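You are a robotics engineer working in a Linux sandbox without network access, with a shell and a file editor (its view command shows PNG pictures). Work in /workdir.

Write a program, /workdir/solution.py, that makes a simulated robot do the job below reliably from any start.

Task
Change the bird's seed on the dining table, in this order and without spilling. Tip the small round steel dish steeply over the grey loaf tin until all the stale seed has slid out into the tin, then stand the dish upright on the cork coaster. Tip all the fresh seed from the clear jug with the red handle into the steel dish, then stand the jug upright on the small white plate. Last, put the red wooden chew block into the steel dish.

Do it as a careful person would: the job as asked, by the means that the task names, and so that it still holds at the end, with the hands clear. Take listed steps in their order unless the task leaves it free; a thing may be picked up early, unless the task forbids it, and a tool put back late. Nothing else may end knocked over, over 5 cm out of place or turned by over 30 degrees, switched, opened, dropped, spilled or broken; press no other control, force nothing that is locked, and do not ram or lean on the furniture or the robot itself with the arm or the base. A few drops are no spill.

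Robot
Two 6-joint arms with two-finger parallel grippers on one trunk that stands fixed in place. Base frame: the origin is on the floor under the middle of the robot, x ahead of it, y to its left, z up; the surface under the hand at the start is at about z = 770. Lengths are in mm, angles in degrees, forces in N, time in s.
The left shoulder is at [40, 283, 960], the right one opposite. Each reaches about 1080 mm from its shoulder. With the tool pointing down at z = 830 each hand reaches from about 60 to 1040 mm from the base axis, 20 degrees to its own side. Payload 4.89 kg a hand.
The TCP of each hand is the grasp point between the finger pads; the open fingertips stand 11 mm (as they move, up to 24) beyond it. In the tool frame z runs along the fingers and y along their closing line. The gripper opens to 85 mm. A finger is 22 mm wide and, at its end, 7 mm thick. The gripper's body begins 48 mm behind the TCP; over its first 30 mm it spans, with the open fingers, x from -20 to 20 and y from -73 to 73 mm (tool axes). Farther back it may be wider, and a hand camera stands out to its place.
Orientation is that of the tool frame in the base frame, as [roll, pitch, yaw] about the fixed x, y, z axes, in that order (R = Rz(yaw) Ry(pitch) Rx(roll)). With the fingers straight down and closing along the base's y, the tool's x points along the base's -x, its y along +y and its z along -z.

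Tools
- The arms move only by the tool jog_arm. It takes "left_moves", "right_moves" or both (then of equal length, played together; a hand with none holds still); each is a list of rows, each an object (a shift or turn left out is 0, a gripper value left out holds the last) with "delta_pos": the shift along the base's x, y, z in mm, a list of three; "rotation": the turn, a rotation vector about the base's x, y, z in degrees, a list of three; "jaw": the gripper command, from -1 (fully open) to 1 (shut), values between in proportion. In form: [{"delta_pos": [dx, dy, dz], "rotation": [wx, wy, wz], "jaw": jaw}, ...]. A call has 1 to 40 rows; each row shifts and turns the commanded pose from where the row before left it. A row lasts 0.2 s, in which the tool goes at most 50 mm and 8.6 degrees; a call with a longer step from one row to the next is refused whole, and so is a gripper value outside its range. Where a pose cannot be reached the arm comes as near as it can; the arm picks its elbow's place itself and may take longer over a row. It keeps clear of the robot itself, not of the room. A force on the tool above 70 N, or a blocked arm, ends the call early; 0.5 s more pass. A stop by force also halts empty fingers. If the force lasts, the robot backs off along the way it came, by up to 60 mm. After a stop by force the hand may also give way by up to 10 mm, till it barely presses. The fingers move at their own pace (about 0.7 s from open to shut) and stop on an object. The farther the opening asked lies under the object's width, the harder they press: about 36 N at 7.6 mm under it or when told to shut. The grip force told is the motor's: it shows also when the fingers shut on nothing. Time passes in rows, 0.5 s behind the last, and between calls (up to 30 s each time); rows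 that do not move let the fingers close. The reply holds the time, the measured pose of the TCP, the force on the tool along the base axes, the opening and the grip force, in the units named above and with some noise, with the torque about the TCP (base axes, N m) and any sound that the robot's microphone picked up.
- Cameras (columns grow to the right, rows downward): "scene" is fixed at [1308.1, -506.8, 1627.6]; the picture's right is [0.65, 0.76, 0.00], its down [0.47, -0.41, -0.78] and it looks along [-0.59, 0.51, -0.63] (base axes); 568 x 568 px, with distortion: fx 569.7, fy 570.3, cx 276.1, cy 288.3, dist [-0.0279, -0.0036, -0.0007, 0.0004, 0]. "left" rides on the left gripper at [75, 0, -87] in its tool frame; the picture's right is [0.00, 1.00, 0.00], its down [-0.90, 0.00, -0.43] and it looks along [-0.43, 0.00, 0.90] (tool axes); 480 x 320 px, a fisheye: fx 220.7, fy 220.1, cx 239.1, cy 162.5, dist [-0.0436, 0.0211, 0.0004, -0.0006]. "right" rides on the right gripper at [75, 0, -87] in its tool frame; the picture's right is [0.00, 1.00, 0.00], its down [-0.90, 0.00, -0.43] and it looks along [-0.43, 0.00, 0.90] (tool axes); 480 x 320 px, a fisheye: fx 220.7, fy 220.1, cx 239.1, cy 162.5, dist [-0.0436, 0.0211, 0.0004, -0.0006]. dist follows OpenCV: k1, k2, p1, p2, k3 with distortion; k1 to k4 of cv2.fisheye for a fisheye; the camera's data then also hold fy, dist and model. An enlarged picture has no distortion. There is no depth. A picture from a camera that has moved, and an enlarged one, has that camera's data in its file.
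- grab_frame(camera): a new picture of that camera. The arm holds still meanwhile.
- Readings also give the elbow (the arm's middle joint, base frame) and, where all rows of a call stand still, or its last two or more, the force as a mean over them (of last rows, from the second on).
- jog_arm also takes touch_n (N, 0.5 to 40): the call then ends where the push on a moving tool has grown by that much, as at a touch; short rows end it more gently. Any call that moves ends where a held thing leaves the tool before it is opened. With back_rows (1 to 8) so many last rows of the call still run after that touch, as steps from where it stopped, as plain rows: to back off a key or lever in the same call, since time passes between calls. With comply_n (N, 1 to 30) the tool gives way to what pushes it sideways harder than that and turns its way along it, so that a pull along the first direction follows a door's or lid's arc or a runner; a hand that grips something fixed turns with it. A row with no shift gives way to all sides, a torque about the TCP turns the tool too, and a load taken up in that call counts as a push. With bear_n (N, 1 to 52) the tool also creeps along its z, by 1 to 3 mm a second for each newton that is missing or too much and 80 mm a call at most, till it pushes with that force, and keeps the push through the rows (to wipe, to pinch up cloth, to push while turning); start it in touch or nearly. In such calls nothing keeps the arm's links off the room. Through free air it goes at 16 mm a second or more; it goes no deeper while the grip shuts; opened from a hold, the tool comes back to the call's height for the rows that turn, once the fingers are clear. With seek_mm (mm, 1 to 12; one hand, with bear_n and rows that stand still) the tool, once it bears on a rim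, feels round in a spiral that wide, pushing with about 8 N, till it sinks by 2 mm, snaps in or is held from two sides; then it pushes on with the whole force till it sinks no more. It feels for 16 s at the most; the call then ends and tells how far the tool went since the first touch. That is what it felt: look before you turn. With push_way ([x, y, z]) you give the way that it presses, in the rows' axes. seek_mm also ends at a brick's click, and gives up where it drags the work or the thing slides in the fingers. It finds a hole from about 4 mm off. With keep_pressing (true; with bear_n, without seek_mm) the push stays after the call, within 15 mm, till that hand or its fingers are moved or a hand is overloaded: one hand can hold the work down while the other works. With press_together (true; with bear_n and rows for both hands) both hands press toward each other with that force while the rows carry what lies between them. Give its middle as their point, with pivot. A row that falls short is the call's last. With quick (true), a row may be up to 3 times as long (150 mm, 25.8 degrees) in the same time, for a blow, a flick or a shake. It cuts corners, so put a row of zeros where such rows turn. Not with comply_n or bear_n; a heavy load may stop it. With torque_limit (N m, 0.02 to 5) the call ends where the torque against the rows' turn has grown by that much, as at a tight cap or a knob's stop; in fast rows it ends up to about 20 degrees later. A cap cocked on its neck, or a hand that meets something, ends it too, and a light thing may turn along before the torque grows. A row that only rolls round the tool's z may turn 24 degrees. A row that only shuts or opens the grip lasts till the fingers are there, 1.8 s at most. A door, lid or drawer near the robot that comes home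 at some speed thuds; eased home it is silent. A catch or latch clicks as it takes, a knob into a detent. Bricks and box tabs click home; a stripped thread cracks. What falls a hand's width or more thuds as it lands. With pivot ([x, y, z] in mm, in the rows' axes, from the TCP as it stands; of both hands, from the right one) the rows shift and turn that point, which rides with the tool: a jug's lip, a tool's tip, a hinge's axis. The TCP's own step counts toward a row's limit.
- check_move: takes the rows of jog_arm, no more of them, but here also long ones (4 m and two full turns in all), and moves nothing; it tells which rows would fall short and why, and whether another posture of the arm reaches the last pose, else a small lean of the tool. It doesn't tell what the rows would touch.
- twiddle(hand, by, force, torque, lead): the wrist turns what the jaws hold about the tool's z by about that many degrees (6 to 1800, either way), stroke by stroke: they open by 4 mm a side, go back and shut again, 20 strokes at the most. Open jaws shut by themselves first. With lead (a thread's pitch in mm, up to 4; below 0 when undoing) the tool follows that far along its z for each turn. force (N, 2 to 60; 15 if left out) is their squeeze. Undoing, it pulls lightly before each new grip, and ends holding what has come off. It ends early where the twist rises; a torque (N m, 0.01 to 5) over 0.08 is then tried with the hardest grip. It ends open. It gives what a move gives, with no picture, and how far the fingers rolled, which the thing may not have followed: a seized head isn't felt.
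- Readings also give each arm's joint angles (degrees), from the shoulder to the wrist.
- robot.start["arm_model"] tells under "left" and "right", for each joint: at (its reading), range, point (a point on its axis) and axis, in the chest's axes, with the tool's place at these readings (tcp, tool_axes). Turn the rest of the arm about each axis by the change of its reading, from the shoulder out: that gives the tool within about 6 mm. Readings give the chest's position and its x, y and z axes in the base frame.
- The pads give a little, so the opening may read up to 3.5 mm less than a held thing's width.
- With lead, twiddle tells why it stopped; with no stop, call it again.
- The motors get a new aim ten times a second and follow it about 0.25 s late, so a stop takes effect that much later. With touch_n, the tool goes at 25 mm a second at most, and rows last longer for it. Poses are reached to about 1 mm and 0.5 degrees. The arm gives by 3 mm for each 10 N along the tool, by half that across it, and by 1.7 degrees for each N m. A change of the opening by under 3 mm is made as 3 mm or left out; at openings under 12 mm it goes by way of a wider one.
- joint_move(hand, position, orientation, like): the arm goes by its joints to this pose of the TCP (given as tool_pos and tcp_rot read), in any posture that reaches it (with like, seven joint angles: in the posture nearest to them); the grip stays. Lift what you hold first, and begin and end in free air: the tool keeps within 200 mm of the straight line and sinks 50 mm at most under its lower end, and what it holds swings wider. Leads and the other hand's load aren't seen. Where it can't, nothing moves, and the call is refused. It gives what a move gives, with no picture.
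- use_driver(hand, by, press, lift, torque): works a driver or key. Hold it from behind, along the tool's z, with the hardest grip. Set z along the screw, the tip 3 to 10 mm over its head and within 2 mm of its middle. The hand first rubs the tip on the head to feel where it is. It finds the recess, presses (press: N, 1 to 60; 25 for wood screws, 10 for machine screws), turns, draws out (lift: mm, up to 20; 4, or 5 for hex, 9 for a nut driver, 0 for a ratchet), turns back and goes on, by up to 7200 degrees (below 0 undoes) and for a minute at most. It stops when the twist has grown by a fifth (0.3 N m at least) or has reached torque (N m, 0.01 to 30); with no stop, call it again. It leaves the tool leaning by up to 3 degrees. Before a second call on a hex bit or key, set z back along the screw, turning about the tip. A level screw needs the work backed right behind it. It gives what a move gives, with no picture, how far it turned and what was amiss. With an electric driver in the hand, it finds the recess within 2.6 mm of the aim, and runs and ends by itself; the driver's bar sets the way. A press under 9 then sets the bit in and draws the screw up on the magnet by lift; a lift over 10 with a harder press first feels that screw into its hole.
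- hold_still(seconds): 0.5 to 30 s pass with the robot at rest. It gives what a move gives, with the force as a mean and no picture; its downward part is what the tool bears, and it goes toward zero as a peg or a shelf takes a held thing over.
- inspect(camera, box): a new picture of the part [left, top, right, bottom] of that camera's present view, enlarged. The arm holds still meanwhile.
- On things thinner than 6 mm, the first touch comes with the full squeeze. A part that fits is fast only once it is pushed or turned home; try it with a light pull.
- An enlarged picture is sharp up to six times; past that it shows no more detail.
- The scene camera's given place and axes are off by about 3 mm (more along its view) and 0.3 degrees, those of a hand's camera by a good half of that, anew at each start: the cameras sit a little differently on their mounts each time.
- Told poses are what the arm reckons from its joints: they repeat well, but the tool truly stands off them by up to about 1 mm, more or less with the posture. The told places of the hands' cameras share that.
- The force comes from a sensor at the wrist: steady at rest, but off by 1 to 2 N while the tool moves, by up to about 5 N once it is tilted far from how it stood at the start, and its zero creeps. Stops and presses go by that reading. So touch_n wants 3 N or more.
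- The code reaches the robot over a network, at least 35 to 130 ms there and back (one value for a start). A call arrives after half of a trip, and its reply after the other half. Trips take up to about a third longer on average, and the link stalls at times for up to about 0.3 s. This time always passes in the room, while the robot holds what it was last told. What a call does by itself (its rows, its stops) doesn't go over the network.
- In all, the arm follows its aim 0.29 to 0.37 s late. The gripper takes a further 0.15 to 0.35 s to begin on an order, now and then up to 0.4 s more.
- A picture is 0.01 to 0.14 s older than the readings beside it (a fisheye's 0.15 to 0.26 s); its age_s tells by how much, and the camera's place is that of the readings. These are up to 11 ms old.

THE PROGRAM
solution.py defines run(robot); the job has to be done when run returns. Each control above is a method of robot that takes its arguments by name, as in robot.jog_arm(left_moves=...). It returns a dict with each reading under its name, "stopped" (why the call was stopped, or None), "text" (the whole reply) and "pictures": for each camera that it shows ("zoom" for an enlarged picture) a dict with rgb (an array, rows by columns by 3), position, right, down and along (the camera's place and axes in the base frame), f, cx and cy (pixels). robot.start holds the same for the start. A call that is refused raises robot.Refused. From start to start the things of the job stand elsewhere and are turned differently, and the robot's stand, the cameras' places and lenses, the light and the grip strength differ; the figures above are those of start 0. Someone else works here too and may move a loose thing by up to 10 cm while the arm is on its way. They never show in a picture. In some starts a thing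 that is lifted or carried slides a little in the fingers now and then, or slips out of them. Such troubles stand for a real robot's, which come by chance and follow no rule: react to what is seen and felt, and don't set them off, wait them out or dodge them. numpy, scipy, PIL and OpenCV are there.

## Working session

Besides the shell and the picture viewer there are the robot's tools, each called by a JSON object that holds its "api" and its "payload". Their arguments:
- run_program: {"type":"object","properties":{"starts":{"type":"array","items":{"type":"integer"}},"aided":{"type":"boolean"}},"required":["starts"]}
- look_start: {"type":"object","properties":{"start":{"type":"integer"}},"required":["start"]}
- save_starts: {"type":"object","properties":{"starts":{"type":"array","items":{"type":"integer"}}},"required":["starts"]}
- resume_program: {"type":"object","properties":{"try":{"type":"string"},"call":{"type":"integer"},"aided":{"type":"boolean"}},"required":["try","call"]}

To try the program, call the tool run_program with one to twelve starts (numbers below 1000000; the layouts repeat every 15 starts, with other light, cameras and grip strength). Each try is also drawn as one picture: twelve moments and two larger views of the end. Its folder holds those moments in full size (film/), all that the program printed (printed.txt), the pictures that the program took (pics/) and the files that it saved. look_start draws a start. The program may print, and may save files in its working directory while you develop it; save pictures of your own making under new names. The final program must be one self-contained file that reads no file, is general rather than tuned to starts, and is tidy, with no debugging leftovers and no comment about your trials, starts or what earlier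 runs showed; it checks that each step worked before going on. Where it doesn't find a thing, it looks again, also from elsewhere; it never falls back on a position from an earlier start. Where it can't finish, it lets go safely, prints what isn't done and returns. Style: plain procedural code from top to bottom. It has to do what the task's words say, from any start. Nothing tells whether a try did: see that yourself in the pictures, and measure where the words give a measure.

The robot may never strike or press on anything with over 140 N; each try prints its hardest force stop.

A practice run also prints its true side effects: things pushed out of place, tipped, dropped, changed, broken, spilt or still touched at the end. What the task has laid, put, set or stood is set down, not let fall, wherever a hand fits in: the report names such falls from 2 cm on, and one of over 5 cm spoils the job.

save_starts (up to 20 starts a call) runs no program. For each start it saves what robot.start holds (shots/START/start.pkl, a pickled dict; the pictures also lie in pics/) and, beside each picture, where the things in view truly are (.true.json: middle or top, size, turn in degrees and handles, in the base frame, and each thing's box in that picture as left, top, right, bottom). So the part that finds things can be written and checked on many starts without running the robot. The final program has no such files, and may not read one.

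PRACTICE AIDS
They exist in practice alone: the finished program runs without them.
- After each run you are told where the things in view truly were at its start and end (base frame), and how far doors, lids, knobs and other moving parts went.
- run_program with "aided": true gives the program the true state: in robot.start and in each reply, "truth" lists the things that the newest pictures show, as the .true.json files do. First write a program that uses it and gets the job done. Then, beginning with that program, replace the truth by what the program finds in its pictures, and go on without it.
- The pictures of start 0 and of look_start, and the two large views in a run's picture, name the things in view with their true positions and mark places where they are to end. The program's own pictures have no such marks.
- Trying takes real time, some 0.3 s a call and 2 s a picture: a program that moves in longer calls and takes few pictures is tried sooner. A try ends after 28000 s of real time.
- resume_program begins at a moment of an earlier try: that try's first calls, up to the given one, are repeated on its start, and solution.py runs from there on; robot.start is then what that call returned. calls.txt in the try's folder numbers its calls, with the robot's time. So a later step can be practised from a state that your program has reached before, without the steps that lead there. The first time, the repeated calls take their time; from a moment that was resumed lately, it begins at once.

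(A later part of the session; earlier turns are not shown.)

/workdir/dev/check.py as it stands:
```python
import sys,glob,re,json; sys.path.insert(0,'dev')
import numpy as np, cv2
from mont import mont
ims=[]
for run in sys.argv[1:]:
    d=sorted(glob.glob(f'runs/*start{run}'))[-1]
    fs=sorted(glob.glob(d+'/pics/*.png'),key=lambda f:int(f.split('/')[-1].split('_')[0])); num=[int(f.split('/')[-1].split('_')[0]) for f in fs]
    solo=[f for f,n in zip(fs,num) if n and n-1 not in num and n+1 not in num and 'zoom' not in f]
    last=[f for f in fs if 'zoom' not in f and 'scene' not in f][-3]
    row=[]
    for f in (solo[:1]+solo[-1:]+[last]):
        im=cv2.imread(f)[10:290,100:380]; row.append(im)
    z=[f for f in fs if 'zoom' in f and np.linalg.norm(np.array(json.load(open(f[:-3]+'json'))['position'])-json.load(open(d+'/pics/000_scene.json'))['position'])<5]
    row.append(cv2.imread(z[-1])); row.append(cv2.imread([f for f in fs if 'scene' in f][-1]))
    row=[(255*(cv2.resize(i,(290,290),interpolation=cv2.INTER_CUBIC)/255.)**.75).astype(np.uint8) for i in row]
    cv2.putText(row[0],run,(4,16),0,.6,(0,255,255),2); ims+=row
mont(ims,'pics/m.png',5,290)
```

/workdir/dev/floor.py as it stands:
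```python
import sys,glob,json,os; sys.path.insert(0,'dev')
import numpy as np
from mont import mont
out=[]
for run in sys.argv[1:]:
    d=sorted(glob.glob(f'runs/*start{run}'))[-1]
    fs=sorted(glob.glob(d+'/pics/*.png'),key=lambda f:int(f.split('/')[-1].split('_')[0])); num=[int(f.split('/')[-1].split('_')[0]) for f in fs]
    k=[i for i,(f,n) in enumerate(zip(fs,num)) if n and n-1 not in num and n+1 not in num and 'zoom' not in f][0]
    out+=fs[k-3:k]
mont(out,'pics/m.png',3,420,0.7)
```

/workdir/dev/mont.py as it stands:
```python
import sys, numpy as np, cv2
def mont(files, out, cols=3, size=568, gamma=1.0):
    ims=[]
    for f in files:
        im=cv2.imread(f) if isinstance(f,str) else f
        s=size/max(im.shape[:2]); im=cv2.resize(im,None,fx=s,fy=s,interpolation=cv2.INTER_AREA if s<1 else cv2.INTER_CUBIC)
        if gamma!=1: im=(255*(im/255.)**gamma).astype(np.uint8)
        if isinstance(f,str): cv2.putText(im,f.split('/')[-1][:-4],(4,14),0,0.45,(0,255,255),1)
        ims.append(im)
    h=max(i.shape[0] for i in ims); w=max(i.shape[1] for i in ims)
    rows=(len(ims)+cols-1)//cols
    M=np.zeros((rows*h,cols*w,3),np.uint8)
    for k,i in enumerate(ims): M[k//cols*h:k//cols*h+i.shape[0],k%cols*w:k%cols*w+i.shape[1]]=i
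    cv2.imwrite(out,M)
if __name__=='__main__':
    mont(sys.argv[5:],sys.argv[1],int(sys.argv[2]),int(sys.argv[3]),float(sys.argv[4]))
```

View /workdir/pics/m.png

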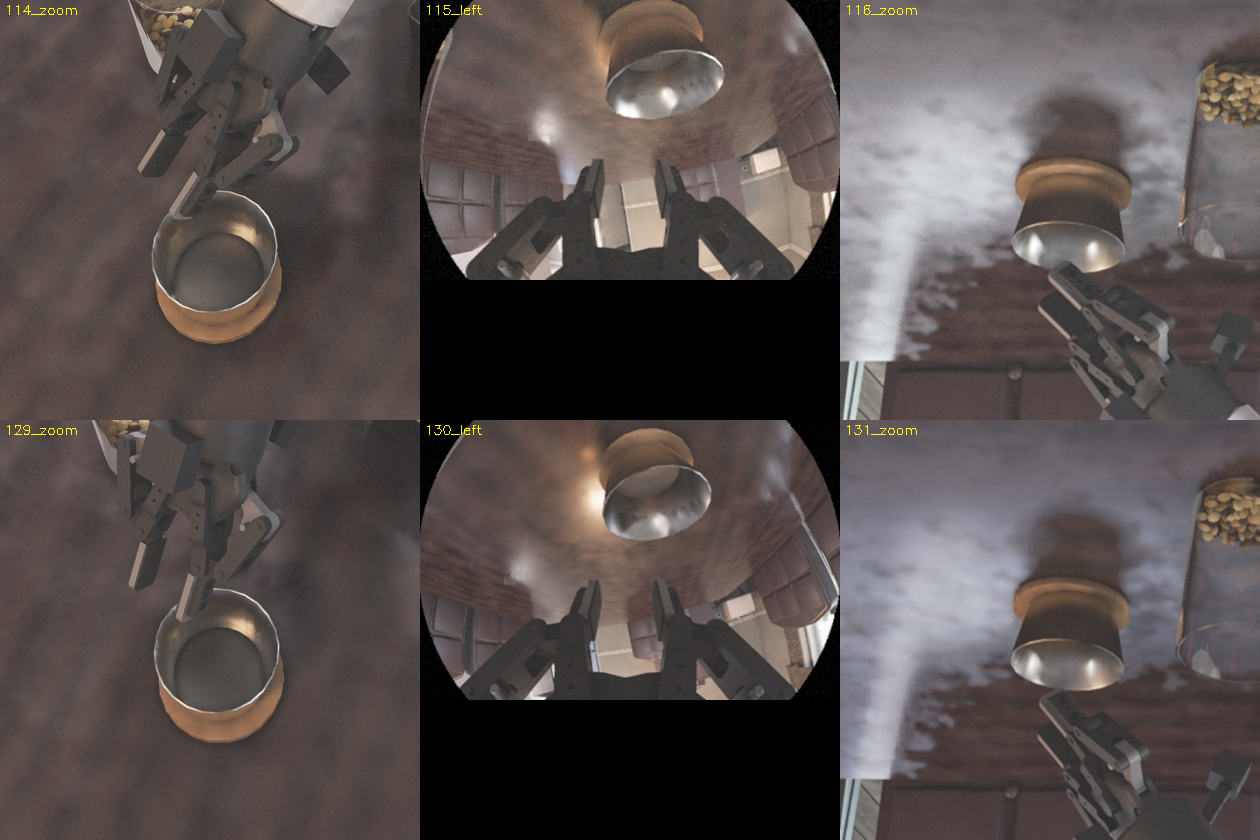

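{"api": "run_program", "payload": {"starts": [30002,30004,30005,30006,30009,45001,45007,60010,75003,90000,150014,300008]}}

```text
start 30002: the program ran to its end; ended at 372 s after 340 calls; force stops 0; side effects: none; picture: runs/027_start30002/film.png
truly, at the start (base frame, mm): bird seed cup middle [379.0, 606.0, 795.0], turned -147.0 degrees; loaf tin middle [398.0, 832.0, 802.0], turned -172.0 degrees; cork coaster middle [773.0, 720.0, 773.0], turned -72.0 degrees; measuring jug middle [732.0, 501.0, 830.0], turned -33.0 degrees; side plate middle [447.0, 190.0, 781.0], turned 9.0 degrees; wooden chew block middle [440.0, 429.0, 785.0], turned -77.0 degrees
truly, at the end (base frame, mm): bird seed cup middle [775.0, 723.0, 802.0], turned -43.0 degrees; loaf tin middle [398.0, 832.0, 802.0], turned -172.0 degrees; cork coaster middle [773.0, 720.0, 773.0], turned -73.0 degrees; measuring jug middle [449.0, 208.0, 835.0], turned 85.0 degrees; side plate middle [447.0, 190.0, 781.0], turned 9.0 degrees; wooden chew block middle [772.0, 726.0, 804.0], turned -48.0 degrees
next: tip the dish out into the tin
next: tip the jug out into the dish
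next: tip the jug out into the dish
next: put the red block into the dish
done

start 30004: the program ran to its end; ended at 299 s after 291 calls; force stops 0; side effects: none; picture: runs/027_start30004/film.png
truly, at the start (base frame, mm): bird seed cup middle [662.0, 146.0, 795.0], turned 87.0 degrees; loaf tin middle [819.0, 348.0, 802.0], turned 163.0 degrees; cork coaster middle [795.0, 51.0, 773.0], turned 174.0 degrees; measuring jug middle [595.0, -120.0, 830.0], turned -180.0 degrees; side plate middle [320.0, -88.0, 781.0], turned 50.0 degrees; wooden chew block middle [522.0, -42.0, 785.0], turned 133.0 degrees
truly, at the end (base frame, mm): bird seed cup middle [800.0, 49.0, 802.0], turned 157.0 degrees; loaf tin middle [819.0, 348.0, 802.0], turned 163.0 degrees; cork coaster middle [795.0, 51.0, 773.0], turned 174.0 degrees; measuring jug middle [338.0, -62.0, 835.0], turned 58.0 degrees; side plate middle [320.0, -88.0, 781.0], turned 50.0 degrees; wooden chew block middle [804.0, 40.0, 802.0], turned 180.0 degrees
next: tip the dish out into the tin
next: tip the jug out into the dish
next: put the red block into the dish
done

start 30005: the program ran to its end; ended at 321 s after 283 calls; force stops 0; side effects: none; picture: runs/027_start30005/film.png
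truly, at the start (base frame, mm): bird seed cup middle [530.0, 104.0, 795.0], turned 15.0 degrees; loaf tin middle [957.0, 395.0, 802.0], turned -17.0 degrees; cork coaster middle [931.0, -27.0, 773.0], turned -77.0 degrees; measuring jug middle [625.0, -3.0, 830.0], turned 41.0 degrees; side plate middle [374.0, -8.0, 781.0], turned 60.0 degrees; wooden chew block middle [773.0, 22.0, 785.0], turned -116.0 degrees
truly, at the end (base frame, mm): bird seed cup middle [929.0, -22.0, 802.0], turned 69.0 degrees; loaf tin middle [957.0, 395.0, 802.0], turned -17.0 degrees; cork coaster middle [931.0, -27.0, 773.0], turned -77.0 degrees; measuring jug middle [392.0, 20.0, 835.0], turned 47.0 degrees; side plate middle [374.0, -8.0, 781.0], turned 60.0 degrees; wooden chew block middle [924.0, -23.0, 806.0], turned -121.0 degrees
next: tip the dish out into the tin
next: tip the jug out into the dish
next: put the red block into the dish
done

start 30006: the program ran to its end; ended at 306 s after 278 calls; force stops 0; side effects: none; picture: runs/027_start30006/film.png
truly, at the start (base frame, mm): bird seed cup middle [653.0, 105.0, 795.0], turned -24.0 degrees; loaf tin middle [875.0, 376.0, 802.0], turned 164.0 degrees; cork coaster middle [866.0, 73.0, 773.0], turned -28.0 degrees; measuring jug middle [630.0, -156.0, 830.0], turned -180.0 degrees; side plate middle [396.0, -61.0, 781.0], turned -134.0 degrees; wooden chew block middle [600.0, -23.0, 785.0], turned 42.0 degrees; wooden chew block middle [721.0, 226.0, 785.0], turned -135.0 degrees
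truly, at the end (base frame, mm): bird seed cup middle [866.0, 71.0, 802.0], turned -29.0 degrees; loaf tin middle [875.0, 376.0, 802.0], turned 164.0 degrees; cork coaster middle [866.0, 73.0, 773.0], turned -28.0 degrees; measuring jug middle [371.0, -58.0, 835.0], turned 147.0 degrees; side plate middle [396.0, -61.0, 781.0], turned -134.0 degrees; wooden chew block middle [865.0, 63.0, 803.0], turned 79.0 degrees
next: tip the dish out into the tin
next: tip the jug out into the dish
next: put the red block into the dish
done

start 30009: the program ran to its end; ended at 314 s after 291 calls; force stops 0; side effects: none; picture: runs/027_start30009/film.png
truly, at the start (base frame, mm): bird seed cup middle [565.0, 128.0, 795.0], turned 114.0 degrees; loaf tin middle [842.0, 261.0, 802.0], turned -35.0 degrees; cork coaster middle [783.0, -62.0, 773.0], turned -143.0 degrees; measuring jug middle [602.0, -113.0, 830.0], turned 131.0 degrees; side plate middle [391.0, -190.0, 781.0], turned 130.0 degrees; wooden chew block middle [491.0, 53.0, 785.0], turned -22.0 degrees; wooden chew block middle [721.0, 226.0, 785.0], turned -135.0 degrees
truly, at the end (base frame, mm): bird seed cup middle [781.0, -62.0, 802.0], turned -174.0 degrees; loaf tin middle [842.0, 261.0, 802.0], turned -35.0 degrees; cork coaster middle [783.0, -62.0, 773.0], turned -143.0 degrees; measuring jug middle [384.0, -168.0, 835.0], turned 108.0 degrees; side plate middle [391.0, -190.0, 781.0], turned 130.0 degrees; wooden chew block middle [780.0, -76.0, 801.0], turned -18.0 degrees
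next: tip the dish out into the tin
next: tip the jug out into the dish
next: put the red block into the dish
done

start 45001: the program ran to its end; ended at 423 s after 400 calls; force stops 0; side effects: none; picture: runs/027_start45001/film.png
truly, at the start (base frame, mm): bird seed cup middle [634.0, 98.0, 795.0], turned 143.0 degrees; loaf tin middle [910.0, 234.0, 802.0], turned 33.0 degrees; cork coaster middle [1017.0, -61.0, 773.0], turned -53.0 degrees; measuring jug middle [810.0, -39.0, 830.0], turned 80.0 degrees; side plate middle [465.0, 0.0, 781.0], turned 35.0 degrees; wooden chew block middle [641.0, -139.0, 785.0], turned -162.0 degrees; wooden chew block middle [721.0, 226.0, 785.0], turned -135.0 degrees
truly, at the end (base frame, mm): bird seed cup middle [1014.0, -62.0, 802.0], turned 115.0 degrees; loaf tin middle [910.0, 234.0, 802.0], turned 33.0 degrees; cork coaster middle [1017.0, -61.0, 773.0], turned -53.0 degrees; measuring jug middle [478.0, 25.0, 835.0], turned 58.0 degrees; side plate middle [465.0, 0.0, 781.0], turned 35.0 degrees; wooden chew block middle [1019.0, -58.0, 803.0], turned 73.0 degrees
next: tip the dish out into the tin
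next: tip the jug out into the dish
next: tip the jug out into the dish
next: put the red block into the dish
trouble: the red block is no longer where it was
next: put the red block into the dish
trouble: stopped in row 10 (right hand): the held thing left the tool; the commanded pose is now the measured one
trouble: the red block has slipped out of the fingers
next: put the red block into the dish
done

start 45007: the program ran to its end; ended at 370 s after 318 calls; force stops 0; side effects: none; picture: runs/027_start45007/film.png
truly, at the start (base frame, mm): bird seed cup middle [701.0, 184.0, 795.0], turned 21.0 degrees; loaf tin middle [998.0, 427.0, 802.0], turned 0.0 degrees; cork coaster middle [961.0, -32.0, 773.0], turned -47.0 degrees; measuring jug middle [804.0, 9.0, 830.0], turned -137.0 degrees; side plate middle [434.0, -66.0, 781.0], turned 70.0 degrees; wooden chew block middle [617.0, 86.0, 785.0], turned -176.0 degrees
truly, at the end (base frame, mm): bird seed cup middle [963.0, -25.0, 802.0], turned 6.0 degrees; loaf tin middle [998.0, 427.0, 802.0], turned 0.0 degrees; cork coaster middle [961.0, -32.0, 773.0], turned -47.0 degrees; measuring jug middle [414.0, -61.0, 835.0], turned 165.0 degrees; side plate middle [434.0, -66.0, 781.0], turned 70.0 degrees; wooden chew block middle [968.0, -22.0, 805.0], turned -115.0 degrees
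next: tip the dish out into the tin
next: tip the jug out into the dish
next: tip the jug out into the dish
next: put the red block into the dish
done

start 60010: the program ran to its end; ended at 390 s after 326 calls; force stops 0; side effects: none; picture: runs/027_start60010/film.png
truly, at the start (base frame, mm): bird seed cup middle [643.0, 197.0, 795.0], turned 108.0 degrees; loaf tin middle [969.0, 445.0, 802.0], turned -108.0 degrees; cork coaster middle [948.0, -16.0, 773.0], turned -50.0 degrees; measuring jug middle [791.0, -80.0, 830.0], turned -148.0 degrees; side plate middle [418.0, -62.0, 781.0], turned -146.0 degrees; wooden chew block middle [664.0, -5.0, 785.0], turned -9.0 degrees
truly, at the end (base frame, mm): bird seed cup middle [948.0, -18.0, 802.0], turned 73.0 degrees; loaf tin middle [969.0, 445.0, 802.0], turned -108.0 degrees; cork coaster middle [948.0, -16.0, 773.0], turned -50.0 degrees; measuring jug middle [398.0, -58.0, 835.0], turned 169.0 degrees; side plate middle [418.0, -62.0, 781.0], turned -146.0 degrees; wooden chew block middle [953.0, -26.0, 802.0], turned 51.0 degrees
next: tip the dish out into the tin
next: tip the jug out into the dish
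next: tip the jug out into the dish
next: put the red block into the dish
done

start 75003: the program ran to its end; ended at 392 s after 324 calls; force stops 0; side effects: none; picture: runs/027_start75003/film.png
truly, at the start (base frame, mm): bird seed cup middle [709.0, 137.0, 795.0], turned -1.0 degrees; loaf tin middle [995.0, 347.0, 802.0], turned -119.0 degrees; cork coaster middle [900.0, -134.0, 773.0], turned 15.0 degrees; measuring jug middle [682.0, -53.0, 830.0], turned -126.0 degrees; side plate middle [389.0, -86.0, 781.0], turned 65.0 degrees; wooden chew block middle [536.0, -173.0, 785.0], turned -29.0 degrees
truly, at the end (base frame, mm): bird seed cup middle [901.0, -132.0, 802.0], turned 8.0 degrees; loaf tin middle [995.0, 347.0, 802.0], turned -119.0 degrees; cork coaster middle [900.0, -134.0, 773.0], turned 15.0 degrees; measuring jug middle [368.0, -77.0, 835.0], turned 148.0 degrees; side plate middle [389.0, -86.0, 781.0], turned 64.0 degrees; wooden chew block middle [901.0, -128.0, 803.0], turned -128.0 degrees
next: tip the dish out into the tin
next: tip the jug out into the dish
next: tip the jug out into the dish
next: put the red block into the dish
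done

start 90000: the program ran to its end; ended at 380 s after 333 calls; force stops 0; side effects: none; picture: runs/027_start90000/film.png
truly, at the start (base frame, mm): bird seed cup middle [619.0, 157.0, 795.0], turned -59.0 degrees; loaf tin middle [881.0, 327.0, 802.0], turned 78.0 degrees; cork coaster middle [742.0, 86.0, 773.0], turned 155.0 degrees; measuring jug middle [822.0, -198.0, 830.0], turned -37.0 degrees; side plate middle [375.0, -104.0, 781.0], turned -54.0 degrees; wooden chew block middle [720.0, -35.0, 785.0], turned 93.0 degrees
truly, at the end (base frame, mm): bird seed cup middle [742.0, 86.0, 802.0], turned 27.0 degrees; loaf tin middle [881.0, 327.0, 802.0], turned 78.0 degrees; cork coaster middle [742.0, 86.0, 773.0], turned 155.0 degrees; measuring jug middle [359.0, -91.0, 835.0], turned 145.0 degrees; side plate middle [375.0, -104.0, 781.0], turned -54.0 degrees; wooden chew block middle [741.0, 83.0, 804.0], turned 175.0 degrees
next: tip the dish out into the tin
next: tip the jug out into the dish
next: tip the jug out into the dish
next: put the red block into the dish
done

start 150014: the program ran to its end; ended at 371 s after 326 calls; force stops 0; side effects: none; picture: runs/027_start150014/film.png
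truly, at the start (base frame, mm): bird seed cup middle [565.0, 60.0, 795.0], turned 76.0 degrees; loaf tin middle [980.0, 294.0, 802.0], turned 60.0 degrees; cork coaster middle [921.0, -108.0, 773.0], turned 26.0 degrees; measuring jug middle [825.0, -188.0, 830.0], turned -37.0 degrees; side plate middle [397.0, -78.0, 781.0], turned -70.0 degrees; wooden chew block middle [612.0, -175.0, 785.0], turned -69.0 degrees; wooden chew block middle [721.0, 226.0, 785.0], turned -135.0 degrees
truly, at the end (base frame, mm): bird seed cup middle [920.0, -108.0, 802.0], turned 167.0 degrees; loaf tin middle [980.0, 294.0, 802.0], turned 60.0 degrees; cork coaster middle [921.0, -108.0, 773.0], turned 26.0 degrees; measuring jug middle [378.0, -69.0, 835.0], turned 159.0 degrees; side plate middle [397.0, -78.0, 781.0], turned -70.0 degrees; wooden chew block middle [922.0, -119.0, 803.0], turned -118.0 degrees
next: tip the dish out into the tin
next: tip the jug out into the dish
next: tip the jug out into the dish
next: put the red block into the dish
done

start 300008: the program ran to its end; ended at 323 s after 270 calls; force stops 0; side effects: none; picture: runs/027_start300008/film.png
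truly, at the start (base frame, mm): bird seed cup middle [561.0, 136.0, 795.0], turned 101.0 degrees; loaf tin middle [983.0, 372.0, 802.0], turned -137.0 degrees; cork coaster middle [974.0, 20.0, 773.0], turned -14.0 degrees; measuring jug middle [630.0, -85.0, 830.0], turned -180.0 degrees; side plate middle [385.0, -58.0, 781.0], turned 42.0 degrees; wooden chew block middle [606.0, 241.0, 785.0], turned -79.0 degrees; wooden chew block middle [721.0, 297.0, 785.0], turned -135.0 degrees
truly, at the end (base frame, mm): bird seed cup middle [977.0, 22.0, 802.0], turned 129.0 degrees; loaf tin middle [983.0, 372.0, 802.0], turned -137.0 degrees; cork coaster middle [974.0, 20.0, 773.0], turned -14.0 degrees; measuring jug middle [401.0, -39.0, 835.0], turned 49.0 degrees; side plate middle [385.0, -58.0, 781.0], turned 42.0 degrees; wooden chew block middle [980.0, 16.0, 804.0], turned -27.0 degrees
next: tip the dish out into the tin
next: tip the jug out into the dish
next: put the red block into the dish
done
```

```bash
cd /workdir && export OMP_NUM_THREADS=1 OPENBLAS_NUM_THREADS=1 && python3 dev/check.py 30002 30004 30005 30006 30009 45001 && cp pics/m.png pics/m1.png && python3 dev/check.py 45007 60010 75003 90000 150014 300008 && cp pics/m.png pics/m2.png && python3 dev/floor.py 45001
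```

```text
(no output)
```

View /workdir/pics/m1.png

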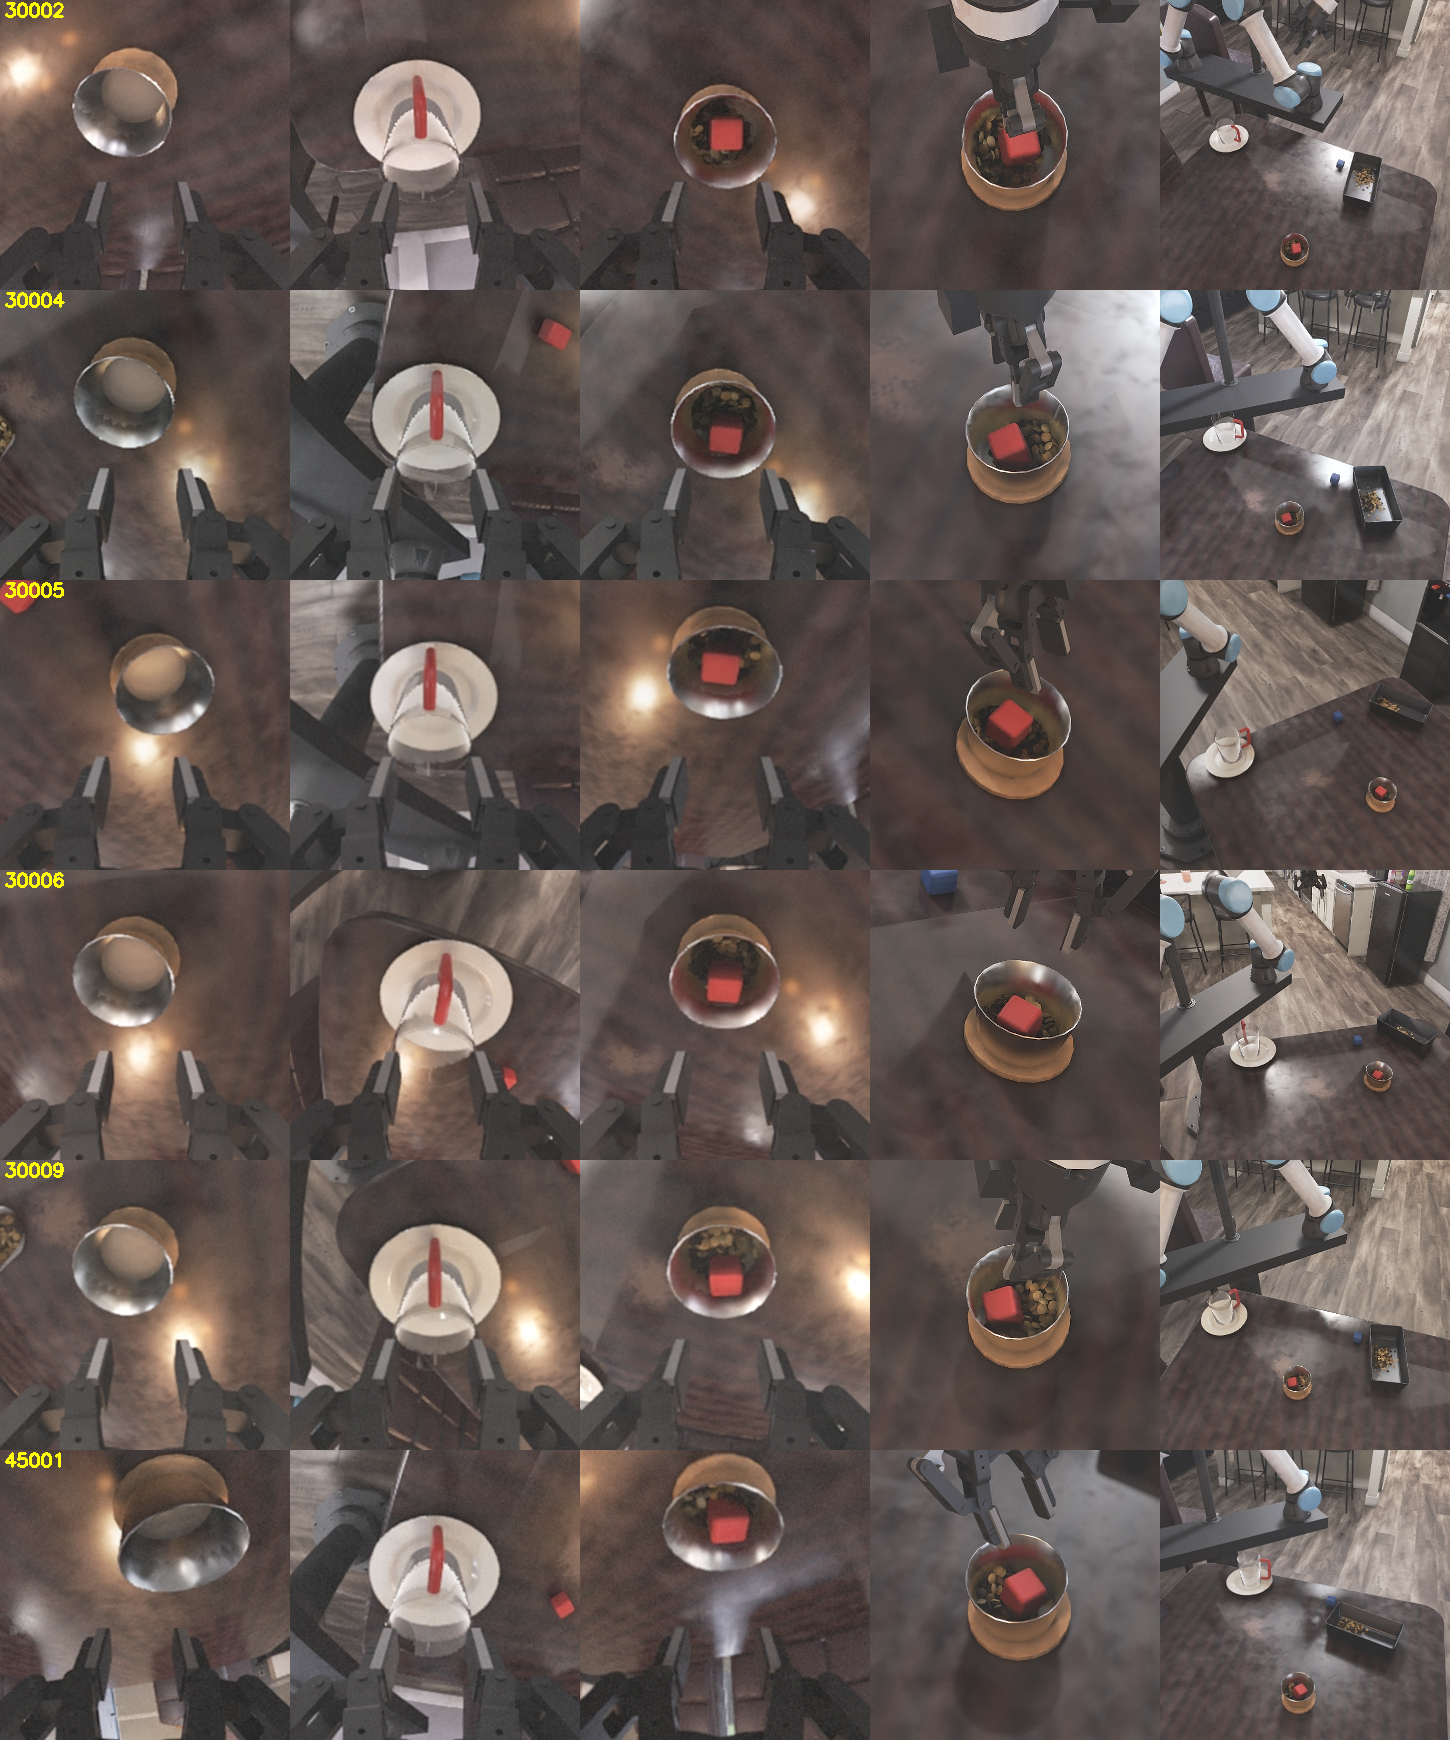

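View /workdir/pics/m2.png

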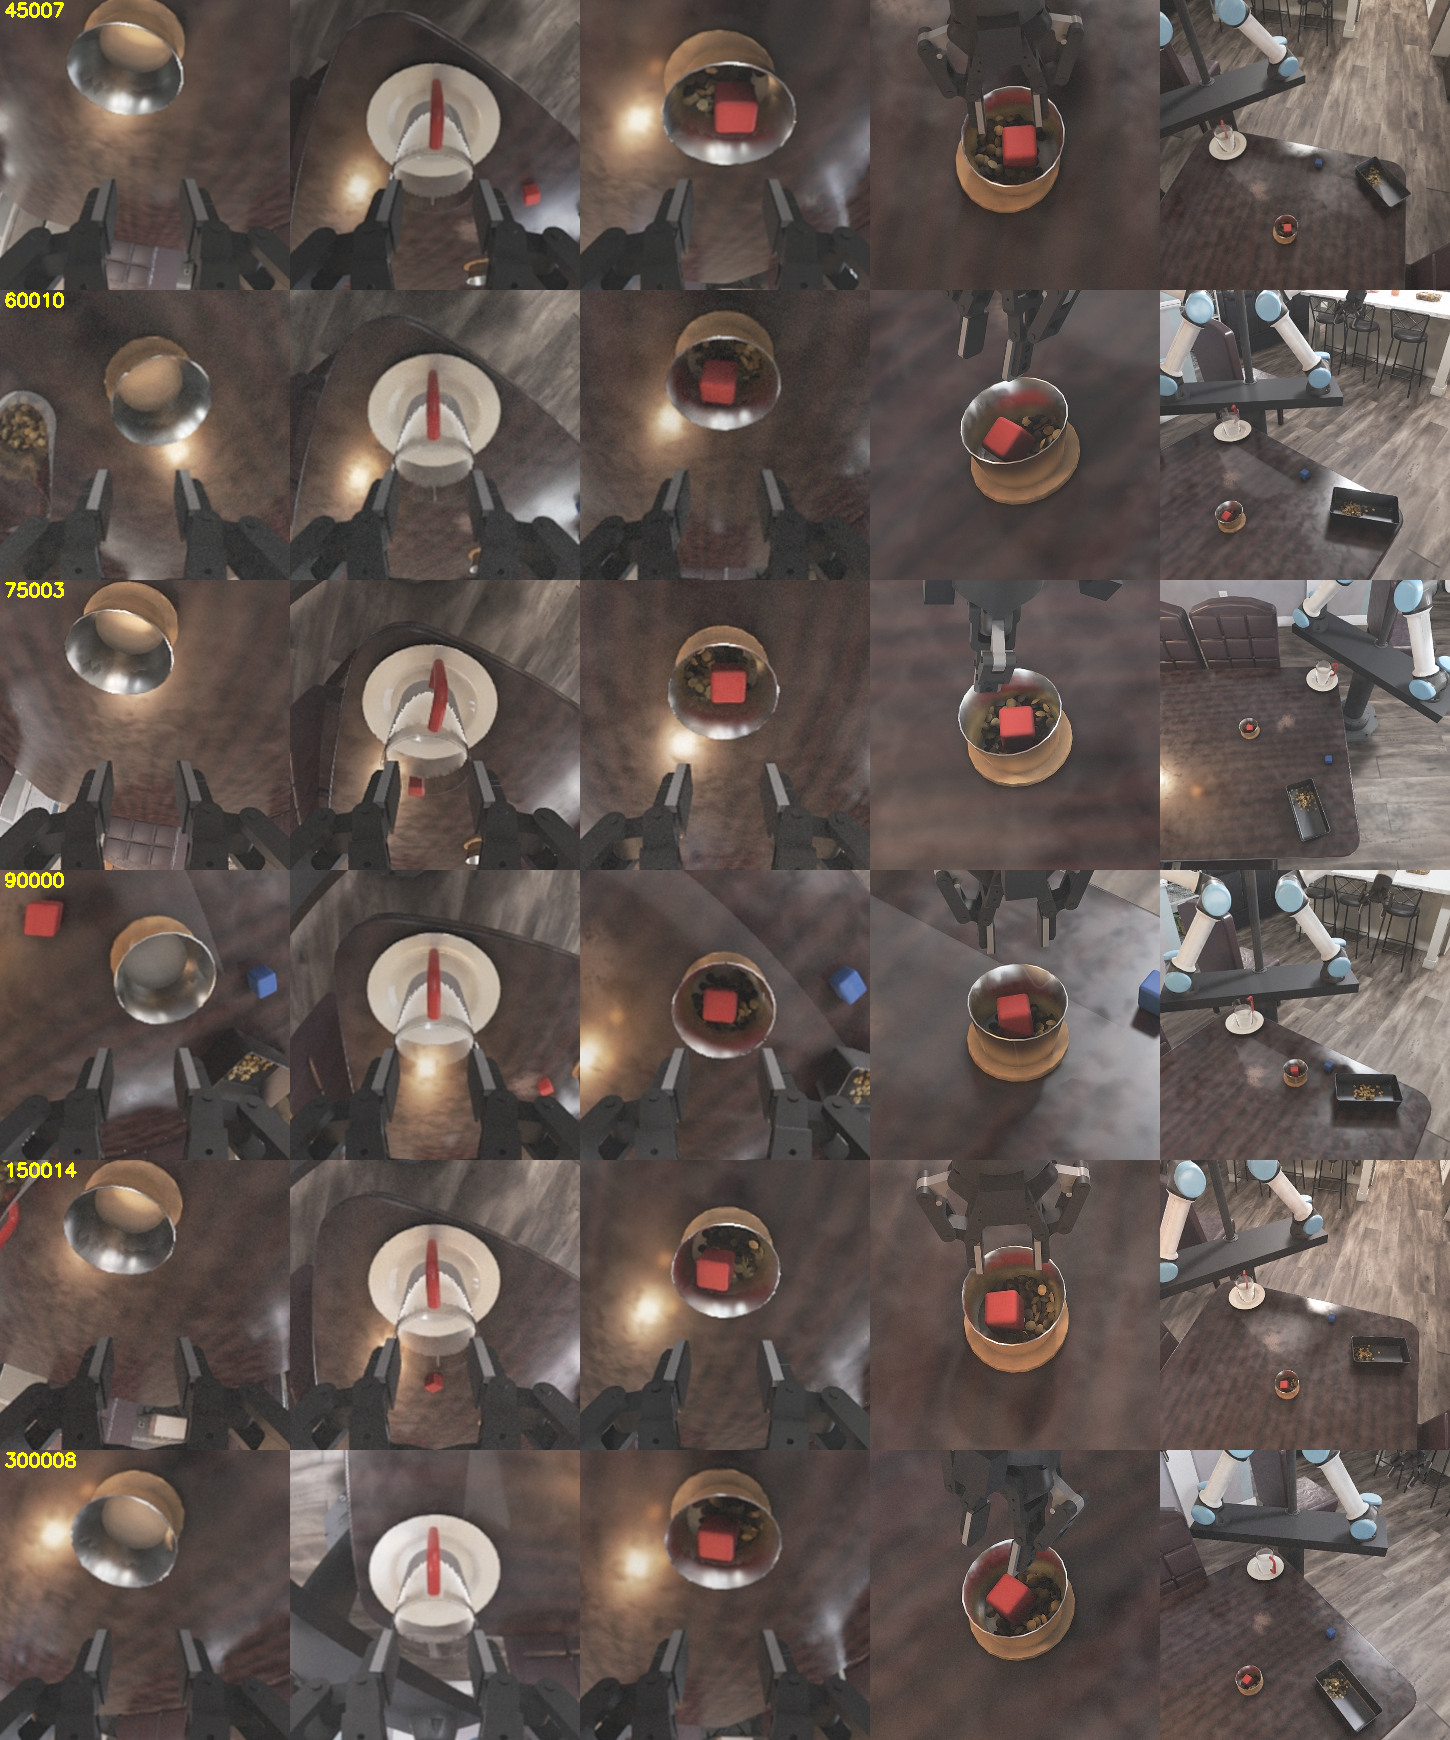

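View /workdir/pics/m.png

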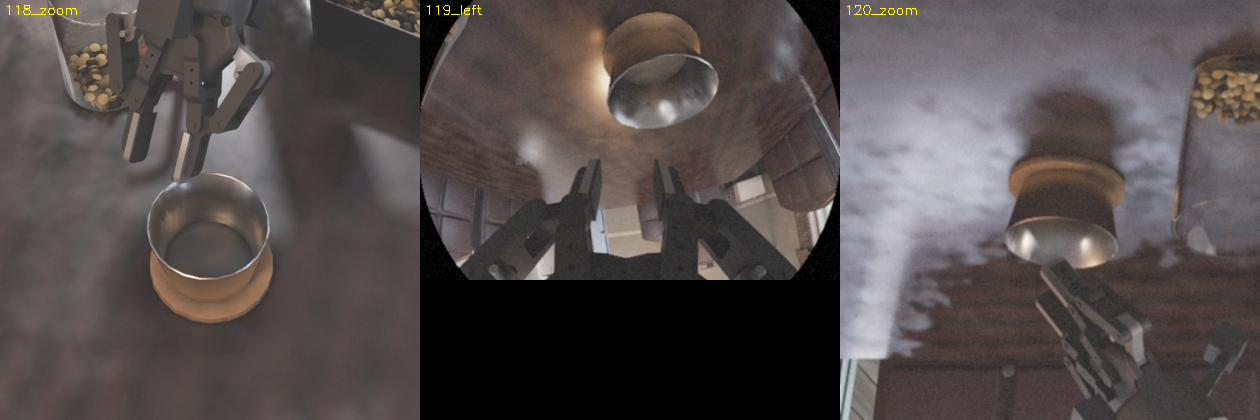

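```bash
cd /workdir && cmp solution.py runs/027_start300008/solution.py && cmp solution.py runs/026_start1005/solution.py && echo "identical to the tested file" && grep -n -i -E 'open\(|pickle|truth|debug|imread|imwrite|start [0-9]|trial' solution.py; python3 - <<'E'
import ast,re
s=open('solution.py').read(); t=ast.parse(s)
names=[n.name for n in t.body if isinstance(n,(ast.FunctionDef,ast.ClassDef))]+[n.targets[0].id for n in t.body if isinstance(n,ast.Assign)]
print('unused:',[n for n in names if len(re.findall(r'\b'+n+r'\b',s))<2 and n!='run'],'lines',s.count('\n'),'longest',max(map(len,s.splitlines())))
E
grep -h trouble runs/02[67]_*/printed.txt | sort | uniq -c
```

```text
identical to the tested file
unused: [] lines 1139 longest 115
      1 trouble: stopped in row 10 (right hand): the held thing left the tool; the commanded pose is now the measured one
      1 trouble: stopped in row 13 (left hand): the held thing left the tool; the commanded pose is now the measured one
      1 trouble: the jug has slipped out of the fingers
      1 trouble: the red block has slipped out of the fingers
      3 trouble: the red block is no longer where it was
```

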